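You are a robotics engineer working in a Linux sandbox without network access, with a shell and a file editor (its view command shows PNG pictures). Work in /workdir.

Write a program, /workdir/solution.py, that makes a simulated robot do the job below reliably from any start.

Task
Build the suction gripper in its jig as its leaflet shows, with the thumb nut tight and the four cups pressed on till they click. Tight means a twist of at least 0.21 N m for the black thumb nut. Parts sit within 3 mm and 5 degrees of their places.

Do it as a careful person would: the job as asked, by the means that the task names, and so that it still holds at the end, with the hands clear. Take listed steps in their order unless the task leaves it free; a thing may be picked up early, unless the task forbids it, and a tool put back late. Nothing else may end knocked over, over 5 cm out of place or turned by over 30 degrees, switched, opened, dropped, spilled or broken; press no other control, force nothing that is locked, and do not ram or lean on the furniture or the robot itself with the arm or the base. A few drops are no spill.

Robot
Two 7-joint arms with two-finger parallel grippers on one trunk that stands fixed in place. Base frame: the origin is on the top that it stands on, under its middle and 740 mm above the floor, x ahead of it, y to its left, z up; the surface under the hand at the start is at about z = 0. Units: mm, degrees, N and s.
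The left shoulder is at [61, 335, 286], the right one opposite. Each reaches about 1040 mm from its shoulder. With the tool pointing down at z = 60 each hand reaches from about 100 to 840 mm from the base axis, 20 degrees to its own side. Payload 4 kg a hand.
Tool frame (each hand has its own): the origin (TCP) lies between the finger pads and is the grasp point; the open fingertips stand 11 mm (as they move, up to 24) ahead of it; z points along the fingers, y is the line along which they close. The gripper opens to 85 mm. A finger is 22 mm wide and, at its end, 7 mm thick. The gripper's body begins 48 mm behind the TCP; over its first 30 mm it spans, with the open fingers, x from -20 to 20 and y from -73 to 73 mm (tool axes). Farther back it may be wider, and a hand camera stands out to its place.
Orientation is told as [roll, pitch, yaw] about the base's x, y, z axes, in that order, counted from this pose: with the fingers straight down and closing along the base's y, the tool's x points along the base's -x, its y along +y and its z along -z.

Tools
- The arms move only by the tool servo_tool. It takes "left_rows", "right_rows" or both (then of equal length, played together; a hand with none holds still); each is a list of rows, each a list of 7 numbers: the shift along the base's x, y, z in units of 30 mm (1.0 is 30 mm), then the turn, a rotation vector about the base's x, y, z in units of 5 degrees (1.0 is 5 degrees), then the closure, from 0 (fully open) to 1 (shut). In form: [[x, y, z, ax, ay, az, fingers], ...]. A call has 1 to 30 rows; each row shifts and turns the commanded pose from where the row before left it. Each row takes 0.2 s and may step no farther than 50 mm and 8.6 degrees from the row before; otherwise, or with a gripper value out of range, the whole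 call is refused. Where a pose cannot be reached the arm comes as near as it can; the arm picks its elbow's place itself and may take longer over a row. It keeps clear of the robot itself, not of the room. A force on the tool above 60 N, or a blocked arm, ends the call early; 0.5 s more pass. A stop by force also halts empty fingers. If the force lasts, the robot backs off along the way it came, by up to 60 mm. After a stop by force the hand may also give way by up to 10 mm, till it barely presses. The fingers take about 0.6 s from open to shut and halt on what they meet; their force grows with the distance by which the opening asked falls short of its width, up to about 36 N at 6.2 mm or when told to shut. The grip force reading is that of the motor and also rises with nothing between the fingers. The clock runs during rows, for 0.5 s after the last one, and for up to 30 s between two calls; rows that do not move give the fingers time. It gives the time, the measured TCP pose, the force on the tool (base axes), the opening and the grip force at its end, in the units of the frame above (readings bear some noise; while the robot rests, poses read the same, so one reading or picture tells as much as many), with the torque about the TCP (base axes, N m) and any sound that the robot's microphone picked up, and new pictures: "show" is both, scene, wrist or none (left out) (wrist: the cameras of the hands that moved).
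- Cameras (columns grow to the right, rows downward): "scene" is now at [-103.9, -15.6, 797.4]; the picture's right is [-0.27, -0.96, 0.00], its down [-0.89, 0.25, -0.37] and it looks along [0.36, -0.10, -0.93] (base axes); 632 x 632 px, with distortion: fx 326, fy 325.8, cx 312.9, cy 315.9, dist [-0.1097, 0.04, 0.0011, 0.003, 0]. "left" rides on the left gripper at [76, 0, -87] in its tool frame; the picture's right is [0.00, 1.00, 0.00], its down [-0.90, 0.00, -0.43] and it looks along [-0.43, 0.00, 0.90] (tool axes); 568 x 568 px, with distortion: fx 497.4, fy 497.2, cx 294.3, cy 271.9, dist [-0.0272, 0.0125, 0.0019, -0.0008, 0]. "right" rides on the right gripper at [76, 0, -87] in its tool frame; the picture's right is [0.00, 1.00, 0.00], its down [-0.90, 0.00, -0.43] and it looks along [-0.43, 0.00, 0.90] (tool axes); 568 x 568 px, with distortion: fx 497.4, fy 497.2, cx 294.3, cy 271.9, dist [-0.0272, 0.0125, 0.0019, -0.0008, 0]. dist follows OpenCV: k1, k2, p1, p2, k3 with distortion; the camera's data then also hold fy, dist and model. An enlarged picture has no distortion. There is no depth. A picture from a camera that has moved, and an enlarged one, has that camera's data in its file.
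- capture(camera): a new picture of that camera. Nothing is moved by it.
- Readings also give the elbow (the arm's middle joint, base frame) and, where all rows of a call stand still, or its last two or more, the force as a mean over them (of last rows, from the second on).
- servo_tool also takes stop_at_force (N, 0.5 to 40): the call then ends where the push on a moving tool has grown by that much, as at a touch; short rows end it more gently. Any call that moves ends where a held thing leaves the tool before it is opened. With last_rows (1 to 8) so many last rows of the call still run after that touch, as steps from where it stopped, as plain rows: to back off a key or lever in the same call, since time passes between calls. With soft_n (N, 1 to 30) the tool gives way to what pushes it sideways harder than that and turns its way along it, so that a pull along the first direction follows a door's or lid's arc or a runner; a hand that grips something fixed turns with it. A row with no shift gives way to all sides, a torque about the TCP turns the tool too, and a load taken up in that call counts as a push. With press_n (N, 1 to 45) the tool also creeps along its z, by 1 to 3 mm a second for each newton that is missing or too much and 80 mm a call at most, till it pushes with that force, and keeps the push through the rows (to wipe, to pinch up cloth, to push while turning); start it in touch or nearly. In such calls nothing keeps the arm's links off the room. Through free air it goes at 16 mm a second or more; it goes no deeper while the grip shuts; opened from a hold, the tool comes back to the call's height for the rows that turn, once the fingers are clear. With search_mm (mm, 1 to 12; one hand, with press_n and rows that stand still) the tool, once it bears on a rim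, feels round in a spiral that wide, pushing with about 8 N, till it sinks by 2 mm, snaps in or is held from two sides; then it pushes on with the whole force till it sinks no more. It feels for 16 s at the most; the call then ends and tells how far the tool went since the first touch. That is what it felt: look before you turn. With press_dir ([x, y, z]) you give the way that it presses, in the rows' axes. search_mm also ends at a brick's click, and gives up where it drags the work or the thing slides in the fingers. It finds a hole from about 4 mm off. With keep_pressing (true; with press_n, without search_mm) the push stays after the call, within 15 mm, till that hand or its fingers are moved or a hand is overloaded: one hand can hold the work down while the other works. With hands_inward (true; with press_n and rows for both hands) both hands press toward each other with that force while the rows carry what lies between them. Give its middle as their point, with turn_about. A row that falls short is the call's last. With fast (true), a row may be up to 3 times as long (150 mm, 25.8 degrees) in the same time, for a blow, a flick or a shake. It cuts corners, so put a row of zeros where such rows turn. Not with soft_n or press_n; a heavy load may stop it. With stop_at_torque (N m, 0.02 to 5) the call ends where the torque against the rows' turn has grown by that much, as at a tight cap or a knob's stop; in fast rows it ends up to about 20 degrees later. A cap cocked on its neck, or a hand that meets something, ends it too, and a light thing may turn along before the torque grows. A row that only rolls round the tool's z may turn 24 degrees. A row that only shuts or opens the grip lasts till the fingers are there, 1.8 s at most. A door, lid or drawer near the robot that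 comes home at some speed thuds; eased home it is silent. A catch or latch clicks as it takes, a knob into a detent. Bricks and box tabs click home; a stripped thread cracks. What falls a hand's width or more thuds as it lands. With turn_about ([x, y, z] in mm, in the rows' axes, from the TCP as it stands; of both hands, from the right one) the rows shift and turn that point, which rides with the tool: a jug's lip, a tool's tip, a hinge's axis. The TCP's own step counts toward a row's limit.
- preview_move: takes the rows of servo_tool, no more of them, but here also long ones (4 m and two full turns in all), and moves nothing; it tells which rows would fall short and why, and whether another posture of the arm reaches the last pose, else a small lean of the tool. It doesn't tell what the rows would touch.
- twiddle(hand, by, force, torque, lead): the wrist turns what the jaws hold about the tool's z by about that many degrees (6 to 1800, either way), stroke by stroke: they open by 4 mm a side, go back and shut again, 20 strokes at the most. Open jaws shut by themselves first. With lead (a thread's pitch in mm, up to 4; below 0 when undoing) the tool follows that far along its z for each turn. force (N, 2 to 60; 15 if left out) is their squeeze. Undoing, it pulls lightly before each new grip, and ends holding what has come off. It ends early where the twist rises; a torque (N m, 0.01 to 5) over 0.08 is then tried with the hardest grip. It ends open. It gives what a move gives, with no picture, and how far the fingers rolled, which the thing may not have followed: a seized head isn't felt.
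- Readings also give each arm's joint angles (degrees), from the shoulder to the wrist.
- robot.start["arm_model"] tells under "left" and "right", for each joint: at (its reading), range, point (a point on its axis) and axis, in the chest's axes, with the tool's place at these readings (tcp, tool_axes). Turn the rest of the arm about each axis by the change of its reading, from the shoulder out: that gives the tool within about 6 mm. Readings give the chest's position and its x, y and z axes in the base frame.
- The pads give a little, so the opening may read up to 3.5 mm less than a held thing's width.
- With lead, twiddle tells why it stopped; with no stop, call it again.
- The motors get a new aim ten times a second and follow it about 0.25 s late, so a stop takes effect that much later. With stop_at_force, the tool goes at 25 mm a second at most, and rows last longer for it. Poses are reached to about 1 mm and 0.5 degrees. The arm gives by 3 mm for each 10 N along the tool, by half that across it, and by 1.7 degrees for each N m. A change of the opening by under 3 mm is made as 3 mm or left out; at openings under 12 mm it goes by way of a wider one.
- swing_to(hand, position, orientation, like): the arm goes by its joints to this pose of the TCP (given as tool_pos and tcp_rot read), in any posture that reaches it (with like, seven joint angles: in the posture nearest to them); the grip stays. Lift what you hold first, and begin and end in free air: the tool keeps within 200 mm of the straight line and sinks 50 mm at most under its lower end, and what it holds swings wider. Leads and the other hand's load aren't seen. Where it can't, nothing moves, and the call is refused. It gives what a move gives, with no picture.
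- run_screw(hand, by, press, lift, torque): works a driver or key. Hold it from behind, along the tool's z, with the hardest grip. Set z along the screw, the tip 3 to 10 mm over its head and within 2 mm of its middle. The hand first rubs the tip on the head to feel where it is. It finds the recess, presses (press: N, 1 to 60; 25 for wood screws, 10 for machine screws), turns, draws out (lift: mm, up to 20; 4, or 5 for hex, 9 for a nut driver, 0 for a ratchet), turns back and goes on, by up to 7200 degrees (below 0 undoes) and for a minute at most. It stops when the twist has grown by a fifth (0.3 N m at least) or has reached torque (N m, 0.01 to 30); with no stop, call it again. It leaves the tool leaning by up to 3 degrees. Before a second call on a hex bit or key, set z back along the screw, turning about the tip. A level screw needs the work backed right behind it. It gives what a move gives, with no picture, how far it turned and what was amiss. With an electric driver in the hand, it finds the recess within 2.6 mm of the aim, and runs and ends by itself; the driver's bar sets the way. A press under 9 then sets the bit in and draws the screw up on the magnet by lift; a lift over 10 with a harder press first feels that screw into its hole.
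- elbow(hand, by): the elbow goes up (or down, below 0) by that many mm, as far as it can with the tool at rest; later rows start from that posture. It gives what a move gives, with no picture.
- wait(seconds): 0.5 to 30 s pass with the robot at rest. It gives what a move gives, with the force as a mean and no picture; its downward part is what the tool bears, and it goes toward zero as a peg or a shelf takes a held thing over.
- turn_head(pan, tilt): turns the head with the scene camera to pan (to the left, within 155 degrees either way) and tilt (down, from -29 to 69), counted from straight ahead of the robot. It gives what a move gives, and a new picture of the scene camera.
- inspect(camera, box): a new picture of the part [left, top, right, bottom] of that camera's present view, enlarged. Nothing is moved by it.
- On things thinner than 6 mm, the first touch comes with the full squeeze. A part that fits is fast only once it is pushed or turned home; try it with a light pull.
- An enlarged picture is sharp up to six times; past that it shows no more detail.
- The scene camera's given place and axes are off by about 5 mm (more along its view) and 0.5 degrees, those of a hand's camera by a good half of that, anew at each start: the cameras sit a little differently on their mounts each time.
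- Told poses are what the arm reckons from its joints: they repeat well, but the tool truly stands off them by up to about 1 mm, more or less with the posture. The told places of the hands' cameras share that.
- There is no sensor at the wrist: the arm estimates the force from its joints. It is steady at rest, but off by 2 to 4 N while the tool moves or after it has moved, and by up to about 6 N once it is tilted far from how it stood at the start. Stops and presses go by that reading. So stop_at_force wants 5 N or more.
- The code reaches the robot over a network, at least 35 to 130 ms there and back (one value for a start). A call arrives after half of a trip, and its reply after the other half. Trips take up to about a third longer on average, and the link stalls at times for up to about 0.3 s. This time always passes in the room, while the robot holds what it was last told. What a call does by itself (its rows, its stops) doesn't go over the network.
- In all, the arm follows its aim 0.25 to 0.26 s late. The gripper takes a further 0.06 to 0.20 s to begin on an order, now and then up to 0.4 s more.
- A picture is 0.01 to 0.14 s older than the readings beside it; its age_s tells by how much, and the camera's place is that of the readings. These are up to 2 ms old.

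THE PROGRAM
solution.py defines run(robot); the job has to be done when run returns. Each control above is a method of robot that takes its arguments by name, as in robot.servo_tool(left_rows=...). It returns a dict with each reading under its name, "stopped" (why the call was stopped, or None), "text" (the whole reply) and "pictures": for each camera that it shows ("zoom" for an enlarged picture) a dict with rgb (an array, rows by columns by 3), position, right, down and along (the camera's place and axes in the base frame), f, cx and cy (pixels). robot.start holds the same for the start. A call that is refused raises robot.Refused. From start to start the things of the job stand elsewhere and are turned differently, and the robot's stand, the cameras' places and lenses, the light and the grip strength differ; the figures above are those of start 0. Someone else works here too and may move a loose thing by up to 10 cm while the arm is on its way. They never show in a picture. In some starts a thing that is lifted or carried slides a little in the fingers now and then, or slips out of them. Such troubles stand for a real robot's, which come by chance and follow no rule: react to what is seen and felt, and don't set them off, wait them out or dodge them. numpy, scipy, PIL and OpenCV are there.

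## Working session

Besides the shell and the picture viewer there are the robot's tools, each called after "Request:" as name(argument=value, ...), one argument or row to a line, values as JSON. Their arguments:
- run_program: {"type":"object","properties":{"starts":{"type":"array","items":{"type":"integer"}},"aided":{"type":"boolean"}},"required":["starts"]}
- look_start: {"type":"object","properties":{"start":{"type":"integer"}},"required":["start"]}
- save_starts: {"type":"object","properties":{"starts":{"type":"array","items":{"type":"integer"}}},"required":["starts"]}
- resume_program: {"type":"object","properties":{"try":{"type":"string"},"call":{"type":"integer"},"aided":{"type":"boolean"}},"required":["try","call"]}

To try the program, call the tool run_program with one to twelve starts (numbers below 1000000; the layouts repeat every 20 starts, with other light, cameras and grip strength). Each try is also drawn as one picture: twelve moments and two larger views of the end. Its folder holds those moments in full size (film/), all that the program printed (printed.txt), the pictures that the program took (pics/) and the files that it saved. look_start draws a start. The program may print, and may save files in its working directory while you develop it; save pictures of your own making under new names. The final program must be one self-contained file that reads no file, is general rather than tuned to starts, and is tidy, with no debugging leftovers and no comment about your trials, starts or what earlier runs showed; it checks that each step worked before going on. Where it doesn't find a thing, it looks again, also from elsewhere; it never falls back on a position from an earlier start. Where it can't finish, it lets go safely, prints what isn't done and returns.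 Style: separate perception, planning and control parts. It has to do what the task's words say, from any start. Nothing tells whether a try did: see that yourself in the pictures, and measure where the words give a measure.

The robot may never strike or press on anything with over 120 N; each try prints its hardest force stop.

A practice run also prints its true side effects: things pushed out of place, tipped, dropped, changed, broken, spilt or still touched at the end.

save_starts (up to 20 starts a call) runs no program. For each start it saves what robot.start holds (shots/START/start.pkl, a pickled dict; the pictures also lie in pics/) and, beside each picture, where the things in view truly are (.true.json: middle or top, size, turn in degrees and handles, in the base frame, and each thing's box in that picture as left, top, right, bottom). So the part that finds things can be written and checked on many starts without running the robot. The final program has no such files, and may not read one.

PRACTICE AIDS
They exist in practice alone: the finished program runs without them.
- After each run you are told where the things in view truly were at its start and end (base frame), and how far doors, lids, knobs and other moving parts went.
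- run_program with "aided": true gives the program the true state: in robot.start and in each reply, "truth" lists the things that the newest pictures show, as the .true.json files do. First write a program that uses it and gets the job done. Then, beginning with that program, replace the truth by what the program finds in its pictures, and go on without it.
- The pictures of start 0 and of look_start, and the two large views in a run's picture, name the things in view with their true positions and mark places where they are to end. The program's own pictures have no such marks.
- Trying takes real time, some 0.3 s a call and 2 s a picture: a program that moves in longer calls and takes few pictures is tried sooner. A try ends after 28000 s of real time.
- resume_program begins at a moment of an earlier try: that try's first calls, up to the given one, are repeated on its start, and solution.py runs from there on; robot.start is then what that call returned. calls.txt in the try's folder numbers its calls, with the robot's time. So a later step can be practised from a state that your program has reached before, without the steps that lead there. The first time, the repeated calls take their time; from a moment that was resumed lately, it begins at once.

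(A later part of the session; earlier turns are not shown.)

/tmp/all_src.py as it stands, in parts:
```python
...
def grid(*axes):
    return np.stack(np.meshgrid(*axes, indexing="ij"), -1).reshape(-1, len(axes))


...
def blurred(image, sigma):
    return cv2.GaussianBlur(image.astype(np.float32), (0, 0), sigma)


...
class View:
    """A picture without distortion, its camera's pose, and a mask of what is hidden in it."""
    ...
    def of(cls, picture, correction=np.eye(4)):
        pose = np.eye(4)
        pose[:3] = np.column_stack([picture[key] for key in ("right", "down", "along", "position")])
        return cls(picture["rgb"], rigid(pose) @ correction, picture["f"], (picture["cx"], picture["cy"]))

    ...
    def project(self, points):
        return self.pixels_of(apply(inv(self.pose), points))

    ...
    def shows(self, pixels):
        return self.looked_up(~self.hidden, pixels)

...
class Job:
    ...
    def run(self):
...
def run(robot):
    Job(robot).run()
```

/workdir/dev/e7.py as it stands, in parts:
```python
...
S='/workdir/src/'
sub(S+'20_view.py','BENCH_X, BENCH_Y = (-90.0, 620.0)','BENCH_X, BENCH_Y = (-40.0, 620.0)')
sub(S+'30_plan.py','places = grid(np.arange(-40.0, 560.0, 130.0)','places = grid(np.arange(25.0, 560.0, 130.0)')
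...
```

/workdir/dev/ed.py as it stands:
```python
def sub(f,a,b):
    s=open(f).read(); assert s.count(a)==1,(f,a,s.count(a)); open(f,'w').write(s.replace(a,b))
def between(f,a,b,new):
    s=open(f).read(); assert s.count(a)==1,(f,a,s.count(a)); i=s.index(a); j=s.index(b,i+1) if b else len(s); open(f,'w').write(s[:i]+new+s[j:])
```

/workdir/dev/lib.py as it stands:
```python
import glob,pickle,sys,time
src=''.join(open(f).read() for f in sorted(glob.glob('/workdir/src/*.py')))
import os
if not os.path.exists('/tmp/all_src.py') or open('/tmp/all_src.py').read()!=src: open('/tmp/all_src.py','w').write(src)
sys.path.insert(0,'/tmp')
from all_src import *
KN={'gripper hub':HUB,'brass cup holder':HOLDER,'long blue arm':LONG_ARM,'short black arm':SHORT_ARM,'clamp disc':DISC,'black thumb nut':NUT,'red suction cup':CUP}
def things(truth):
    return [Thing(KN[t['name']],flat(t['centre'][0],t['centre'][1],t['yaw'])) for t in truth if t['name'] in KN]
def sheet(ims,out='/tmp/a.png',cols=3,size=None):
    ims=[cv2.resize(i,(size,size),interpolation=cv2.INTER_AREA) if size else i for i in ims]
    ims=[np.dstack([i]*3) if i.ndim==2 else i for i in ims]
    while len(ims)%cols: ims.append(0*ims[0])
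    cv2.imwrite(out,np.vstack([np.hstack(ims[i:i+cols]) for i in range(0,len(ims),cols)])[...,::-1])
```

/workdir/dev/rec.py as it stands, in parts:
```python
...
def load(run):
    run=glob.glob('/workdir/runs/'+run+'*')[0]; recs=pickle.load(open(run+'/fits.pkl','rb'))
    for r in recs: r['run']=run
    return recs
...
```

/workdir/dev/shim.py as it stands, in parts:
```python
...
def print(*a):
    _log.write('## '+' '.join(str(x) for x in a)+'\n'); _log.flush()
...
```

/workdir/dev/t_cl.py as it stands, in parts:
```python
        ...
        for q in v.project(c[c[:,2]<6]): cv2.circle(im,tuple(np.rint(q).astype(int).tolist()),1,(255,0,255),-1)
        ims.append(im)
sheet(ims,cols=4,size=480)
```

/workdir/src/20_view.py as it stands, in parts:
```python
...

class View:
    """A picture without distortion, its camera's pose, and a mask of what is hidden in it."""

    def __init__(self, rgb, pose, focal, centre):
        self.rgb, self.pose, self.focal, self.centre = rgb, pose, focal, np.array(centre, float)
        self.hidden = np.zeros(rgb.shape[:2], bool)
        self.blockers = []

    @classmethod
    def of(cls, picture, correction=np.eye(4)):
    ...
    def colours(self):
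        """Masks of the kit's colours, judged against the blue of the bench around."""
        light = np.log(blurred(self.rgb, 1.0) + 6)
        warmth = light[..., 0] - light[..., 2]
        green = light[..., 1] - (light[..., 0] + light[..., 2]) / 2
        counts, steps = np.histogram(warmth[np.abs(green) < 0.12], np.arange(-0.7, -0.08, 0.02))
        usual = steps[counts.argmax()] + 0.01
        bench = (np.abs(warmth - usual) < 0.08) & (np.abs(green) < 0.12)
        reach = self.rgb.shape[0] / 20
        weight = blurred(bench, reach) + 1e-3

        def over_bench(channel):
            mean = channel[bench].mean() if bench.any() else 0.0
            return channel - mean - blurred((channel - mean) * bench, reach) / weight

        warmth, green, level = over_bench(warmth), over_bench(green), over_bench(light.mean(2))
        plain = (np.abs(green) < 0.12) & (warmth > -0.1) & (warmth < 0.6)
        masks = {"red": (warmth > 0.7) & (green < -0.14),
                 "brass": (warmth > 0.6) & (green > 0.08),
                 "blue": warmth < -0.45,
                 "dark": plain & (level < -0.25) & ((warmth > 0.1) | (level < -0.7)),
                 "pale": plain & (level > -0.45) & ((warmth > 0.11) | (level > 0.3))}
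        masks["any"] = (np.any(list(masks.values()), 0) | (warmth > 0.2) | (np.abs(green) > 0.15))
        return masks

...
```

```bash
cd /workdir/dev && sed -i 's/^        ims.append(im)/        ims.append(im); J=D["jig"][:2,3]; w=c[(c[:,2]==5)\&(c[:,1]>J[1]-290)]; print(run[-11:],len(w),w.mean(0).round() if len(w) else "",end=" | ")/; s/^sheet(ims,cols=4,size=480)/sheet(ims[:4],cols=2,size=600)/' t_cl.py; python3 t_cl.py 033_start36 $(cd ../runs; ls -d 033_start3[7-9] 033_start4* 029_* 026_*)
```

```text
033_start36 1935 [158. -77.   5.] | 033_start36 1877 [212. 106.   5.] | 026_start20 0  | 026_start20 0  | 026_start21 0  | 026_start21 0  | 026_start22 0  | 026_start22 0  | 026_start23 0  | 026_start23 6 [712. -70.   5.] | 026_start34 0  | 026_start34 0  | 026_start35 0  | 026_start35 0  | 029_start24 0  | 029_start24 0  | 029_start25 0  | 029_start25 0  | 029_start26 0  | 029_start26 0  | 029_start27 0  | 029_start27 0  | 029_start28 0  | 029_start28 0  | 029_start29 0  | 029_start29 0  | 029_start30 0  | 029_start30 0  | 029_start31 0  | 029_start31 0  | 029_start32 0  | 029_start32 0  | 029_start33 0  | 029_start33 0  | 033_start37 0  | 033_start37 0  | 033_start38 0  | 033_start38 0  | 033_start39 0  | 033_start39 0  | 033_start40 0  | 033_start40 0  | 033_start41 0  | 033_start41 0  | 033_start42 0  | 033_start42 0  | 033_start43 0  | 033_start43 0  | 033_start44 0  | 033_start44 0  | 033_start45 6 [712.  45.   5.] | 033_start45 0  | 033_start46 0  | 033_start46 0  | 033_start47 0  | 033_start47 0  | 
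```

View /tmp/a.png

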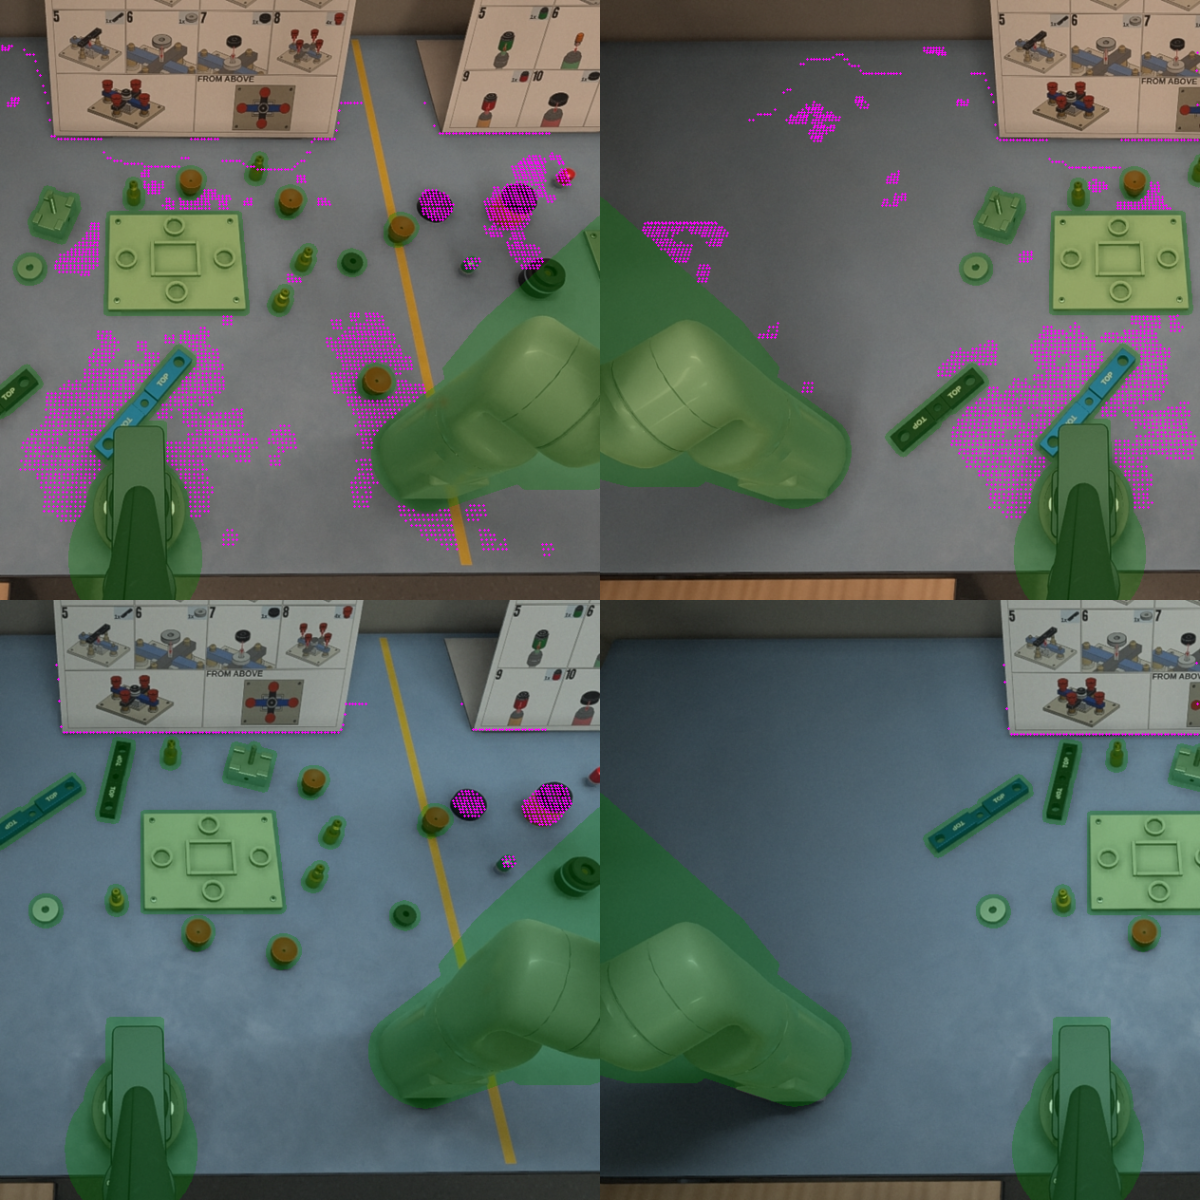

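Request:
save_starts(
  starts=[200,201,202,203,204,205,206,207,208,209,210,211,212,213,214,215,216,217,218,219],
)

```text
shots/200: start.pkl, pics/000_scene.true.json, pics/000_right.true.json, pics/000_left.true.json
shots/201: start.pkl, pics/000_scene.true.json, pics/000_right.true.json, pics/000_left.true.json
shots/202: start.pkl, pics/000_scene.true.json, pics/000_right.true.json, pics/000_left.true.json
shots/203: start.pkl, pics/000_scene.true.json, pics/000_right.true.json, pics/000_left.true.json
shots/204: start.pkl, pics/000_scene.true.json, pics/000_right.true.json, pics/000_left.true.json
shots/205: start.pkl, pics/000_scene.true.json, pics/000_right.true.json, pics/000_left.true.json
shots/206: start.pkl, pics/000_scene.true.json, pics/000_right.true.json, pics/000_left.true.json
shots/207: start.pkl, pics/000_scene.true.json, pics/000_right.true.json, pics/000_left.true.json
shots/208: start.pkl, pics/000_scene.true.json, pics/000_right.true.json, pics/000_left.true.json
shots/209: start.pkl, pics/000_scene.true.json, pics/000_right.true.json, pics/000_left.true.json
shots/210: start.pkl, pics/000_scene.true.json, pics/000_right.true.json, pics/000_left.true.json
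shots/211: start.pkl, pics/000_scene.true.json, pics/000_right.true.json, pics/000_left.true.json
shots/212: start.pkl, pics/000_scene.true.json, pics/000_right.true.json, pics/000_left.true.json
shots/213: start.pkl, pics/000_scene.true.json, pics/000_right.true.json, pics/000_left.true.json
shots/214: start.pkl, pics/000_scene.true.json, pics/000_right.true.json, pics/000_left.true.json
shots/215: start.pkl, pics/000_scene.true.json, pics/000_right.true.json, pics/000_left.true.json
shots/216: start.pkl, pics/000_scene.true.json, pics/000_right.true.json, pics/000_left.true.json
shots/217: start.pkl, pics/000_scene.true.json, pics/000_right.true.json, pics/000_left.true.json
shots/218: start.pkl, pics/000_scene.true.json, pics/000_right.true.json, pics/000_left.true.json
shots/219: start.pkl, pics/000_scene.true.json, pics/000_right.true.json, pics/000_left.true.json
```

Request:
save_starts(
  starts=[220,221,222,223,224,225,226,227,228,229,230,231,232,233,234,235,236,237,238,239],
)

```text
shots/220: start.pkl, pics/000_scene.true.json, pics/000_right.true.json, pics/000_left.true.json
shots/221: start.pkl, pics/000_scene.true.json, pics/000_right.true.json, pics/000_left.true.json
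shots/222: start.pkl, pics/000_scene.true.json, pics/000_right.true.json, pics/000_left.true.json
shots/223: start.pkl, pics/000_scene.true.json, pics/000_right.true.json, pics/000_left.true.json
shots/224: start.pkl, pics/000_scene.true.json, pics/000_right.true.json, pics/000_left.true.json
shots/225: start.pkl, pics/000_scene.true.json, pics/000_right.true.json, pics/000_left.true.json
shots/226: start.pkl, pics/000_scene.true.json, pics/000_right.true.json, pics/000_left.true.json
shots/227: start.pkl, pics/000_scene.true.json, pics/000_right.true.json, pics/000_left.true.json
shots/228: start.pkl, pics/000_scene.true.json, pics/000_right.true.json, pics/000_left.true.json
shots/229: start.pkl, pics/000_scene.true.json, pics/000_right.true.json, pics/000_left.true.json
shots/230: start.pkl, pics/000_scene.true.json, pics/000_right.true.json, pics/000_left.true.json
shots/231: start.pkl, pics/000_scene.true.json, pics/000_right.true.json, pics/000_left.true.json
shots/232: start.pkl, pics/000_scene.true.json, pics/000_right.true.json, pics/000_left.true.json
shots/233: start.pkl, pics/000_scene.true.json, pics/000_right.true.json, pics/000_left.true.json
shots/234: start.pkl, pics/000_scene.true.json, pics/000_right.true.json, pics/000_left.true.json
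shots/235: start.pkl, pics/000_scene.true.json, pics/000_right.true.json, pics/000_left.true.json
shots/236: start.pkl, pics/000_scene.true.json, pics/000_right.true.json, pics/000_left.true.json
shots/237: start.pkl, pics/000_scene.true.json, pics/000_right.true.json, pics/000_left.true.json
shots/238: start.pkl, pics/000_scene.true.json, pics/000_right.true.json, pics/000_left.true.json
shots/239: start.pkl, pics/000_scene.true.json, pics/000_right.true.json, pics/000_left.true.json
```

Request:
save_starts(
  starts=[240,241,242,243,244,245,246,247,248,249,250,251,252,253,254,255,256,257,258,259],
)

```text
shots/240: start.pkl, pics/000_scene.true.json, pics/000_right.true.json, pics/000_left.true.json
shots/241: start.pkl, pics/000_scene.true.json, pics/000_right.true.json, pics/000_left.true.json
shots/242: start.pkl, pics/000_scene.true.json, pics/000_right.true.json, pics/000_left.true.json
shots/243: start.pkl, pics/000_scene.true.json, pics/000_right.true.json, pics/000_left.true.json
shots/244: start.pkl, pics/000_scene.true.json, pics/000_right.true.json, pics/000_left.true.json
shots/245: start.pkl, pics/000_scene.true.json, pics/000_right.true.json, pics/000_left.true.json
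shots/246: start.pkl, pics/000_scene.true.json, pics/000_right.true.json, pics/000_left.true.json
shots/247: start.pkl, pics/000_scene.true.json, pics/000_right.true.json, pics/000_left.true.json
shots/248: start.pkl, pics/000_scene.true.json, pics/000_right.true.json, pics/000_left.true.json
shots/249: start.pkl, pics/000_scene.true.json, pics/000_right.true.json, pics/000_left.true.json
shots/250: start.pkl, pics/000_scene.true.json, pics/000_right.true.json, pics/000_left.true.json
shots/251: start.pkl, pics/000_scene.true.json, pics/000_right.true.json, pics/000_left.true.json
shots/252: start.pkl, pics/000_scene.true.json, pics/000_right.true.json, pics/000_left.true.json
shots/253: start.pkl, pics/000_scene.true.json, pics/000_right.true.json, pics/000_left.true.json
shots/254: start.pkl, pics/000_scene.true.json, pics/000_right.true.json, pics/000_left.true.json
shots/255: start.pkl, pics/000_scene.true.json, pics/000_right.true.json, pics/000_left.true.json
shots/256: start.pkl, pics/000_scene.true.json, pics/000_right.true.json, pics/000_left.true.json
shots/257: start.pkl, pics/000_scene.true.json, pics/000_right.true.json, pics/000_left.true.json
shots/258: start.pkl, pics/000_scene.true.json, pics/000_right.true.json, pics/000_left.true.json
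shots/259: start.pkl, pics/000_scene.true.json, pics/000_right.true.json, pics/000_left.true.json
```

Request:
save_starts(
  starts=[260,261,262,263,264,265,266,267,268,269,270,271,272,273,274,275,276,277,278,279],
)

```text
shots/260: start.pkl, pics/000_scene.true.json, pics/000_right.true.json, pics/000_left.true.json
shots/261: start.pkl, pics/000_scene.true.json, pics/000_right.true.json, pics/000_left.true.json
shots/262: start.pkl, pics/000_scene.true.json, pics/000_right.true.json, pics/000_left.true.json
shots/263: start.pkl, pics/000_scene.true.json, pics/000_right.true.json, pics/000_left.true.json
shots/264: start.pkl, pics/000_scene.true.json, pics/000_right.true.json, pics/000_left.true.json
shots/265: start.pkl, pics/000_scene.true.json, pics/000_right.true.json, pics/000_left.true.json
shots/266: start.pkl, pics/000_scene.true.json, pics/000_right.true.json, pics/000_left.true.json
shots/267: start.pkl, pics/000_scene.true.json, pics/000_right.true.json, pics/000_left.true.json
shots/268: start.pkl, pics/000_scene.true.json, pics/000_right.true.json, pics/000_left.true.json
shots/269: start.pkl, pics/000_scene.true.json, pics/000_right.true.json, pics/000_left.true.json
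shots/270: start.pkl, pics/000_scene.true.json, pics/000_right.true.json, pics/000_left.true.json
shots/271: start.pkl, pics/000_scene.true.json, pics/000_right.true.json, pics/000_left.true.json
shots/272: start.pkl, pics/000_scene.true.json, pics/000_right.true.json, pics/000_left.true.json
shots/273: start.pkl, pics/000_scene.true.json, pics/000_right.true.json, pics/000_left.true.json
shots/274: start.pkl, pics/000_scene.true.json, pics/000_right.true.json, pics/000_left.true.json
shots/275: start.pkl, pics/000_scene.true.json, pics/000_right.true.json, pics/000_left.true.json
shots/276: start.pkl, pics/000_scene.true.json, pics/000_right.true.json, pics/000_left.true.json
shots/277: start.pkl, pics/000_scene.true.json, pics/000_right.true.json, pics/000_left.true.json
shots/278: start.pkl, pics/000_scene.true.json, pics/000_right.true.json, pics/000_left.true.json
shots/279: start.pkl, pics/000_scene.true.json, pics/000_right.true.json, pics/000_left.true.json
```

```bash
cd /workdir/dev && cat > t_cast.py <<'E'
from lib import *
rows=[]
for d in sorted(glob.glob('/workdir/shots/*'),key=lambda d:int(d.split('/')[-1])):
    s=pickle.load(open(d+'/start.pkl','rb'))
    for cam,p in s['pictures'].items():
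        v=View.of(p); cells=grid(np.arange(130,440,6.),np.arange(-300,300,6.),[0.]); px=v.project(cells); ok=v.shows(px)
        if cam!='scene': ok&=px[:,1]<330
        if ok.sum()<500: continue
        px=np.rint(px[ok]).astype(int); L=np.log(blurred(v.rgb,1.0)+6)[px[:,1],px[:,0]]
        w=L[:,0]-L[:,2]; g=L[:,1]-(L[:,0]+L[:,2])/2
        c,e=np.histogram(w,np.arange(-1,.6,.02)); c=gaussian_filter1d(c*1.,1.5); i=np.flatnonzero(c>.35*c.max())[0]; u=e[i+c[i:i+10].argmax()]+.01; b=abs(w-u)<.08
        noise=np.std((v.rgb-blurred(v.rgb,1.5))[px[b,1],px[b,0]])
        rows.append((int(d.split('/')[-1]),cam,u,np.median(g[b]),np.exp(np.median(L[b].mean(1)))-6,noise))
A=np.array([r[2:] for r in rows]); print(len(A))
for k,n in enumerate(('warmth','green','level','noise')):
    o=np.argsort(A[:,k]); print(n,np.percentile(A[:,k],[0,2,10,50,90,98,100]).round(2),'low',[rows[i][:2] for i in o[:4]],'high',[rows[i][:2] for i in o[-5:]])
pickle.dump(rows,open('/tmp/cast.pkl','wb'))
import collections; B=collections.defaultdict(dict)
for r in rows: B[r[0]][r[1]]=r[2]
print('between cameras',np.percentile([np.ptp(list(b.values())) for b in B.values()],[50,90,100]).round(2))
E
python3 t_cast.py
```

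```text
205
warmth [-0.41 -0.39 -0.35 -0.25 -0.17 -0.11 -0.07] low [(264, 'left'), (253, 'scene'), (2, 'scene'), (7, 'scene')] high [(19, 'right'), (230, 'right'), (216, 'scene'), (221, 'right'), (19, 'scene')]
green [-0.    0.    0.01  0.03  0.05  0.06  0.08] low [(214, 'scene'), (202, 'scene'), (225, 'scene'), (258, 'right')] high [(0, 'right'), (0, 'scene'), (273, 'left'), (251, 'left'), (223, 'scene')]
level [ 74.83  88.23  97.57 122.   146.86 165.65 202.48] low [(222, 'left'), (255, 'left'), (215, 'left'), (262, 'left')] high [(225, 'scene'), (244, 'scene'), (275, 'scene'), (224, 'scene'), (241, 'scene')]
noise [0.69 0.91 1.24 2.59 4.23 5.02 5.7 ] low [(264, 'right'), (210, 'right'), (277, 'left'), (233, 'right')] high [(253, 'scene'), (211, 'scene'), (249, 'scene'), (225, 'scene'), (243, 'scene')]
between cameras [0.04 0.08 0.18]
```

```bash
cd /workdir/dev && cat > e8.py <<'E'
from ed import *
S='/workdir/src/'
sub(S+'20_view.py','''        counts, steps = np.histogram(warmth[np.abs(green) < 0.12], np.arange(-0.7, -0.08, 0.02))
        usual = steps[counts.argmax()] + 0.01
        bench = (np.abs(warmth - usual) < 0.08) & (np.abs(green) < 0.12)
''','''        greyish = np.abs(green - 0.03) < 0.12
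        bench = greyish & (np.abs(warmth - bench_warmth(warmth[greyish])) < 0.08)
''')
sub(S+'20_view.py','''class View:
''','''def bench_warmth(warmths):
    """The coldest of a picture's common hues, which is the bench's under any colour cast."""
    counts, steps = np.histogram(warmths, np.arange(-0.56, 0.3, 0.02))
    counts = gaussian_filter1d(counts.astype(float), 1.0)
    first = np.argmax(counts > 0.1 * counts.max())
    return steps[first + counts[first:first + 11].argmax()] + 0.01


class View:
''')
E
python3 e8.py; cat > t_warm.py <<'E'
from lib import *
from multiprocessing import Pool
def one(run):
    O=[];N=[];F=sorted(glob.glob(run+'/pics/*_zoom.png'),key=lambda f:int(f.split('/')[-1].split('_')[0]))[:130]
    for f in F:
        L=np.log(blurred(cv2.imread(f)[...,::-1],1.0)+6)[::2,::2]; w=L[...,0]-L[...,2]; g=L[...,1]-(L[...,0]+L[...,2])/2
        c,e=np.histogram(w[abs(g)<.12],np.arange(-.7,-.08,.02)); O.append(e[c.argmax()]+.01); N.append(bench_warmth(w[abs(g-.03)<.12]))
    O,N=np.array(O),np.array(N); m=np.median(N)
    return run[-11:],round(m,2),'head',N[:2].round(2),'old off',(abs(O-m)>.1).sum(),'new off',[(f.split('/')[-1][:3],round(float(n),2),round(float(o),2)) for f,n,o in zip(F,N,O) if abs(n-m)>.1][:6]
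with Pool(2) as p:
    for r in p.imap(one,sorted(glob.glob('/workdir/runs/033*')+glob.glob('/workdir/runs/029*'))): print(*r)
E
time python3 t_warm.py
```

```text
029_start24 -0.37 head [-0.33 -0.33] old off 0 new off []
029_start25 -0.25 head [-0.27 -0.27] old off 0 new off []
029_start26 -0.25 head [-0.27 -0.27] old off 0 new off []
029_start27 -0.29 head [-0.29 -0.29] old off 0 new off []
029_start28 -0.33 head [-0.37 -0.37] old off 0 new off []
029_start29 -0.23 head [-0.19 -0.21] old off 0 new off []
029_start30 -0.23 head [-0.23 -0.23] old off 0 new off []
029_start31 -0.22 head [-0.23 -0.23] old off 0 new off []
029_start32 -0.25 head [-0.31 -0.31] old off 0 new off []
029_start33 -0.25 head [-0.31 -0.31] old off 0 new off []
033_start36 -0.17 head [-0.01 -0.01] old off 0 new off [('007', -0.01, -0.13), ('008', -0.01, -0.13)]
033_start37 -0.15 head [-0.15 -0.15] old off 38 new off [('011', -0.27, -0.27), ('013', -0.27, -0.27), ('016', -0.27, -0.27), ('018', -0.27, -0.27), ('072', -0.27, -0.27), ('075', -0.27, -0.27)]
033_start38 -0.27 head [-0.27 -0.27] old off 0 new off []
033_start39 -0.31 head [-0.29 -0.29] old off 0 new off []
033_start40 -0.23 head [-0.21 -0.21] old off 0 new off []
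033_start41 -0.19 head [-0.19 -0.19] old off 0 new off []
033_start42 -0.31 head [-0.33 -0.35] old off 0 new off []
033_start43 -0.45 head [-0.47 -0.47] old off 1 new off []
033_start44 -0.29 head [-0.27 -0.27] old off 2 new off [('038', -0.19, -0.21), ('207', -0.19, -0.21), ('242', -0.19, -0.19), ('246', -0.19, -0.19), ('257', -0.19, -0.21), ('512', -0.19, -0.21)]
033_start45 -0.33 head [-0.33 -0.33] old off 0 new off []
033_start46 -0.27 head [-0.33 -0.33] old off 0 new off []
033_start47 -0.23 head [-0.21 -0.21] old off 0 new off []
real	0m23.326s
user	0m35.953s
sys	0m4.195s
```

```bash
cd /workdir && ls && ls src dev && wc -l src/*.py && cat build.sh
```

```text
build.sh
dev
pics
runs
shots
solution.py
src
start0
dev:
base.py
collect.py
e1.py
e2.py
e3.py
e4.py
e5.py
e6.py
e7.py
e8.py
ed.py
ev.py
fits.py
g_grip.py
g_jig.py
g_joint.py
g_parts.py
g_side.py
jigpar.pkl
lg.py
lib.py
mont.py
pk.py
rec.py
scores.py
seed.py
shim.py
sm.py
t0.py
t_again.py
t_bias.py
t_board.py
t_cal.py
t_cast.py
t_cl.py
t_col.py
t_fp.py
t_kin.py
t_lay.py
t_lie.py
t_lie2.py
t_mast.py
t_nut.py
t_one.py
t_ov.py
t_plan.py
t_post.py
t_reg.py
t_sc.py
t_seg0.py
t_stack.py
t_sv.py
t_warm.py
vis.py
x1.py
x2.py
x3.py
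x4.py
x5.py
x6.py
xcup.py
xdis.py
xdrop.py
xfast.py
xturn.py

src:
00_head.py
10_shapes.py
20_view.py
30_plan.py
40_arm.py
50_job.py
   104 src/00_head.py
   256 src/10_shapes.py
   556 src/20_view.py
   630 src/30_plan.py
   222 src/40_arm.py
   429 src/50_job.py
  2197 total
#!/bin/sh
cd /workdir; cat src/*.py > solution.py; [ "$1" = final ] || cat dev/shim.py $1 >> solution.py; python3 -c "import solution" && wc -l solution.py; rm -rf __pycache__
```

```bash
cd /workdir && cat src/00_head.py src/10_shapes.py
```

```text
"""Builds the suction gripper in its jig.

The file has five parts: geometry (poses and the shapes of the kit), perception
(pictures to poses), planning (grasps and paths), control (one arm) and the job.
Units are mm, degrees and N; a pose is a 4 x 4 matrix in the base frame.
"""
import copy
import heapq
import math
from collections import Counter
from dataclasses import dataclass, replace
from functools import cached_property
from itertools import chain, islice, product

import cv2
import numpy as np
from numpy.linalg import inv, norm
from scipy.ndimage import gaussian_filter1d, median_filter
from scipy.optimize import least_squares
from scipy.spatial import cKDTree
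from scipy.spatial.transform import Rotation

# =============================================================================
# Geometry
# =============================================================================

UP = np.array([0.0, 0.0, 1.0])


def shift(x=0.0, y=0.0, z=0.0):
    pose = np.eye(4)
    pose[:3, 3] = x, y, z
    return pose


def turn(x=0.0, y=0.0, z=0.0):
    """The pose of a rotation vector."""
    pose = np.eye(4)
    pose[:3, :3] = cv2.Rodrigues(np.radians([x, y, z]))[0]
    return pose


def twist(six):
    return shift(*six[:3]) @ turn(*six[3:])


def flat(x, y, yaw=0.0, z=0.0):
    return shift(x, y, z) @ turn(z=yaw)


def apply(pose, points):
    return np.asarray(points, float) @ pose[:3, :3].T + pose[:3, 3]


def rotation_vector(pose):
    return Rotation.from_matrix(pose[:3, :3]).as_rotvec(degrees=True)


def rigid(pose):
    """The nearest pose without stretch."""
    return shift(*pose[:3, 3]) @ turn(*rotation_vector(pose))


def heading(pose):
    """The yaw of a pose whose y axis is about level."""
    return math.degrees(math.atan2(-pose[0, 1], pose[1, 1]))


def angle_between(a, b):
    return math.degrees(math.atan2(norm(np.cross(a, b)), np.dot(a, b)))


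def tilt(pose):
    return angle_between(pose[:3, 2], UP)


def lean(tool):
    """How far a tool is from pointing straight down."""
    return 180.0 - tilt(tool)


def wrap(angle, period=360.0):
    return (angle + period / 2) % period - period / 2


def raised(pose, height):
    return shift(z=height) @ pose


def grid(*axes):
    return np.stack(np.meshgrid(*axes, indexing="ij"), -1).reshape(-1, len(axes))


def span(half, step):
    count = int(half / step)
    return np.arange(-count, count + 1) * step


TOOL_DOWN = turn(y=180.0)


def tool_pose(position, yaw=0.0, pitch=0.0):
    """A tool pose; at yaw 0 the camera is on the robot's side, a pitch over 0 lowers it."""
    return flat(position[0], position[1], yaw, position[2]) @ turn(y=-pitch) @ TOOL_DOWN


def outline_of(x0, y0, x1, y1, z):
    corners = [(x0, y0, z), (x1, y0, z), (x1, y1, z), (x0, y1, z)]
    return [(corners[i - 1], corners[i]) for i in range(4)]


def posts_of(x0, y0, x1, y1, z0, z1):
    return [((x, y, z0), (x, y, z1)) for x in (x0, x1) for y in (y0, y1)]


def line_points(a, b, step):
    """Points along a line, each with its direction."""
    a, b = np.array(a, float), np.array(b, float)
    count = max(1, round(norm(b - a) / step))
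    points = a + np.outer((np.arange(count) + 0.5) / count, b - a)
    return np.hstack([points, np.tile((b - a) / norm(b - a), (count, 1))])


def ring_points(x, y, z, radius, step):
    """Points round a level circle, each with its direction."""
    count = max(12, round(2 * np.pi * radius / step))
    angle = (np.arange(count) + 0.5) * 2 * np.pi / count
    cos, sin, level = np.cos(angle), np.sin(angle), np.zeros(count)
    return np.column_stack([x + radius * cos, y + radius * sin, z + level, -sin, cos, level])


class Shape:
    """A solid of boxes and turned bodies less bores, with the edges that pictures show of it.

    A box is (low corner, high corner), a turned body (x, y, [(radius, z), ...]), a bore
    (x, y, radius, floor) and a ring (x, y, z, radius).
    """

    SIGHT_STEPS = np.concatenate([np.arange(0.4, 4.0, 0.6), np.arange(4.0, 60.0, 2.5)])

    def __init__(self, boxes=(), turned=(), bores=(), lines=(), rings=(), step=1.5):
        self.boxes = [np.sort(np.array(box, float), axis=0) for box in boxes]
        self.turned = [(x, y, np.array(profile, float)) for x, y, profile in turned]
        self.bores, self.step = bores, step
        self.walls = [(x, y, low, high) for x, y, profile in self.turned
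                      for low, high in zip(profile, profile[1:]) if high[1] - low[1] > 2.5]
        self.creases = np.vstack([np.zeros((0, 6))] + [line_points(*l, step) for l in lines]
                                 + [ring_points(*r, step) for r in rings])
        self.pieces = [grid(*box.T) for box in self.boxes]
        self.pieces += [np.vstack([ring_points(x, y, z, r, 3.0)[:, :3] for r, z in pair])
                        for x, y, profile in self.turned for pair in zip(profile, profile[1:])]
        corners = np.vstack(self.pieces)
        self.low, self.high = corners.min(0), corners.max(0)
        self.middle = (self.low + self.high) / 2

    def contains(self, points, margin=0.1):
        x, y, z = np.moveaxis(points, -1, 0)
        inside = np.zeros(x.shape, bool)
        for low, high in self.boxes:
            inside |= np.all((points > low + margin) & (points < high - margin), -1)
        for cx, cy, profile in self.turned:
            radius = np.interp(z, profile[:, 1], profile[:, 0]) - margin
            inside |= ((z > profile[0, 1] + margin) & (z < profile[-1, 1] - margin)
                       & (np.hypot(x - cx, y - cy) < radius))
        for cx, cy, radius, floor in self.bores:
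            inside &= (np.hypot(x - cx, y - cy) > radius + margin) | (z < floor - margin)
        return inside

    def in_sight(self, points, eye, margin=0.1):
        """Which points the shape doesn't hide from an eye."""
        sight = (eye - points) / norm(eye - points, axis=1, keepdims=True)
        rays = points[:, None] + sight[:, None] * self.SIGHT_STEPS[:, None]
        return ~self.contains(rays, margin).any(1)

    def edges(self, eye):
        """The edge points seen from an eye in the shape's frame, and their directions."""
        found = [self.creases]
        for x, y, (r0, z0), (r1, z1) in self.walls:
            radius_at_eye = r0 + (r1 - r0) * (eye[2] - z0) / (z1 - z0)
            cosine = radius_at_eye / max(math.hypot(eye[0] - x, eye[1] - y), 1e-6)
            if abs(cosine) < 0.98:
                for side in (-1, 1):
                    angle = math.atan2(eye[1] - y, eye[0] - x) + side * math.acos(cosine)
                    cos, sin = math.cos(angle), math.sin(angle)
                    found.append(line_points((x + r0 * cos, y + r0 * sin, z0),
                                             (x + r1 * cos, y + r1 * sin, z1), self.step))
        found = np.vstack(found)
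        found = found[self.in_sight(found[:, :3], eye)]
        return found[:, :3], found[:, 3:]

    @cached_property
    def skin(self):
        """Points spread over the surface."""
        found = []
        for low, high in self.boxes:
            axes = [np.linspace(a, b, int((b - a) / 5) + 2) for a, b in zip(low, high)]
            points = grid(*axes)
            found.append(points[np.any(np.isclose(points, low) | np.isclose(points, high), 1)])
        for x, y, profile in self.turned:
            for low, high in zip(profile, profile[1:]):
                for radius, z in np.linspace(low, high, int(norm(high - low) / 5) + 2):
                    found.append(ring_points(x, y, z, radius, 5.0)[:, :3])
        return np.vstack(found)


RING_PLACES = [(66.0, 0.0), (-66.0, 0.0), (0.0, 50.0), (0.0, -50.0)]
CORNERS = [(1, 1), (1, -1), (-1, 1), (-1, -1)]


def jig_shape():
    outer, inner, plate, frame, ring = (33.04, 26.06), (28.63, 21.58), 10.0, 16.3, 18.1
    boxes = [((-90, -72, 0), (90, 72, plate))]
    for side in (-1, 1):
        boxes.append(((-outer[0], side * inner[1], 0), (outer[0], side * outer[1], frame)))
        boxes.append(((side * inner[0], -outer[1], 0), (side * outer[0], outer[1], frame)))
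    lines = outline_of(-89.64, -71.7, 89.64, 71.7, 8.6)
    for x, y in (outer, inner):
        lines += outline_of(-x, -y, x, y, plate) + outline_of(-x, -y, x, y, frame)
    circles = [(ring, 14.46), (plate, 14.46), (ring, 11.3), (16.5, 10.4), (plate, 10.4)]
    rings = [(x, y, z, radius) for x, y in RING_PLACES for z, radius in circles]
    rings += [(77.93 * i, 59.97 * j, 12.0, 3.76) for i, j in CORNERS]
    bores = [(x, y, radius, floor) for x, y in RING_PLACES for radius, floor in ((10.4, plate), (11.3, 16.5))]
    turned = [(x, y, [(14.46, plate - 1), (14.46, ring)]) for x, y in RING_PLACES]
    return Shape(boxes, turned, bores, lines, rings, step=2.5)


def hub_shape():
    x, y, body, top = 27.75, 20.75, 22.0, 28.0
    blocks = [(12.1 * i, 12.2 * j, x * i, y * j) for i, j in CORNERS]
    boxes = [((-x, -y, 0), (x, y, body))] + [((a, b, 0), (c, d, top)) for a, b, c, d in blocks]
    lines = outline_of(-x, -y, x, y, 0) + posts_of(-x, -y, x, y, 0, top)
    lines += [line for block in blocks for line in outline_of(*block, top)]
    for side in (-1, 1):
        lines.append(((-12.1, side * y, body), (12.1, side * y, body)))
        lines.append(((side * x, -12.2, body), (side * x, 12.2, body)))
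    stud = [(4.0, body), (4.0, 59.8), (3.0, 61.0)]
    return Shape(boxes, [(0, 0, stud)], lines=lines, rings=[(0, 0, 61.0, 3.0)])


def arm_shape(half_length, hole_place, notch_up):
    x, y, top, notch = half_length - 0.13, 10.86, 14.0, 11.55
    web = (0.0, 6.85) if notch_up else (7.15, top)
    whole, cut, floor = (0.0, top, web[1]) if notch_up else (top, 0.0, web[0])
    boxes = [((side * notch, -y, 0), (side * x, y, top)) for side in (-1, 1)]
    boxes.append(((-x, -y, web[0]), (x, y, web[1])))
    lines = (outline_of(notch, -y, x, y, cut) + outline_of(-x, -y, -notch, y, cut)
             + outline_of(-x, -y, x, y, whole) + outline_of(-notch, -y, notch, y, floor)
             + posts_of(-x, -y, x, y, 0, top) + posts_of(-notch, -y, notch, y, floor, cut))
    rings = [(side * hole_place, 0, z, 7.0) for side in (-1, 1) for z in (0, top)]
    rings += [(0, 0, z, 5.0) for z in web]
    bores = [(-hole_place, 0, 7.0, -1), (hole_place, 0, 7.0, -1), (0, 0, 5.0, -1)]
    return Shape(boxes, (), bores, lines, rings, step=2.0)


def round_shape(profile, circles, bores=()):
    return Shape(turned=[(0, 0, profile)], bores=[(0, 0, *bore) for bore in bores],
                 rings=[(0, 0, z, radius) for radius, z in circles], step=1.0)


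def holder_shape():
    profile = [(9.93, 0), (9.93, 21.3), (6.04, 21.31), (6.04, 43), (4.02, 46)]
    return round_shape(profile, [profile[0], profile[1], profile[3], profile[4], (1.93, 46)])


def disc_shape():
    profile = [(17, 0), (17, 8.55), (16.55, 9)]
    return round_shape(profile, [(17, 0.3), (16.8, 8.8), (4.9, 8.7), (4.9, 0.3)], [(4.9, -1)])


def nut_shape():
    profile = [(10, 0), (10, 4), (13.35, 4.01), (13.35, 13.7), (13.1, 14)]
    circles = [profile[0], (13.2, 4.01), profile[4], (4.3, 14), (4.3, 0)]
    return round_shape(profile, circles, [(4.3, -1)])


def cup_shape():
    profile = [(10.55, 0), (10.55, 10), (15.03, 14.4), (11.1, 17.5), (15.45, 21.4),
               (11.1, 23.9), (15.9, 30)]
    hollow = [(5.0, 24.4), (9.0, 25.8), (12.0, 27.4), (14.3, 29.2)]
    return round_shape(profile, profile[::2] + [(1.92, 24.5)], hollow)


def finger_reach(width):
    """How far the fingertips stand ahead of the TCP at this opening."""
    return 24.3 - 57 * (1 - math.sqrt(1 - ((width / 2 - 5.5) / 57) ** 2))


def hand_boxes(width):
    """The fingers, the gripper's body and the camera, as boxes in the tool's frame."""
    tip, pad = finger_reach(width), width / 2
    boxes = [((-20, -50, -80), (20, 50, -48)), ((-46, -46, -360), (46, 46, -75)),
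             ((40, -46, -125), (100, 46, -70))]
    for side in (-1, 1):
        boxes += [((-11, side * pad, tip - 7), (11, side * (pad + 7), tip)),
                  ((-11, side * pad, tip - 38), (11, side * (pad + 13), tip - 7)),
                  ((-20, side * pad, -70), (20, side * (pad + 31), tip - 36))]
    return [np.sort(np.array(box, float), axis=0) for box in boxes]


def column_points(x, y, radius, low, high):
    return np.vstack([ring_points(x, y, z, radius, 6.0)[:, :3] for z in np.arange(low, high, 8.0)])


HAND_CAMERA = (76.0, 0.0, -87.0)
POST_RADIUS, JOINT_RADIUS = 47.0, 68.0  # of the post that an arm stands on, and round its shoulder and elbow
MAST_FOOT = [column_points(0.0, 0.0, 51.0, 0.0, 70.0),
             grid(np.linspace(-60, 78, 18), np.linspace(-27, 27, 7), (82, 94, 106))]
MAST = np.vstack([column_points(-z / 6, 0.0, 36.0, z, z + 8.0) for z in range(110, 400, 10)])


@dataclass(frozen=True, eq=False)
class Kind:
    """What is known of a thing beforehand."""
    name: str
    shape: Shape
    colour: str
    girth: float            # half the width of its outline
    least_score: float      # a fit that scores less is something else
    yaw_step: float = 0.0   # the step of a search through its yaw; 0 for round things


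JIG = Kind("jig", jig_shape(), "pale", 72.0, 0.5, 3.0)
HUB = Kind("hub", hub_shape(), "pale", 22.0, 0.4, 6.0)
HOLDER = Kind("cup holder", holder_shape(), "brass", 10.0, 0.42)
LONG_ARM = Kind("long blue arm", arm_shape(79.0, 66.0, True), "blue", 12.0, 0.5, 3.0)
SHORT_ARM = Kind("short black arm", arm_shape(63.0, 50.0, False), "dark", 12.0, 0.5, 3.0)
DISC = Kind("clamp disc", disc_shape(), "pale", 16.0, 0.5)
NUT = Kind("thumb nut", nut_shape(), "dark", 14.0, 0.6)
CUP = Kind("suction cup", cup_shape(), "red", 16.0, 0.55)
BARS = (LONG_ARM, SHORT_ARM)


@dataclass(eq=False)
class Thing:
    kind: Kind
    pose: np.ndarray
    score: float = 0.0

    @property
    def middle(self):
        return apply(self.pose, self.kind.shape.middle)

    @property
    def skin(self):
        return apply(self.pose, self.kind.shape.skin)

    @property
    def bottom(self):
        return self.skin[:, 2].min()

    @property
    def top(self):
        return self.skin[:, 2].max()

    def moved(self, motion):
        return Thing(self.kind, motion @ self.pose, self.score)

    def share_within(self, other, margin):
        """The share of its surface that lies deeper than margin inside another thing."""
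        return other.kind.shape.contains(apply(inv(other.pose), self.skin), margin).mean()
```

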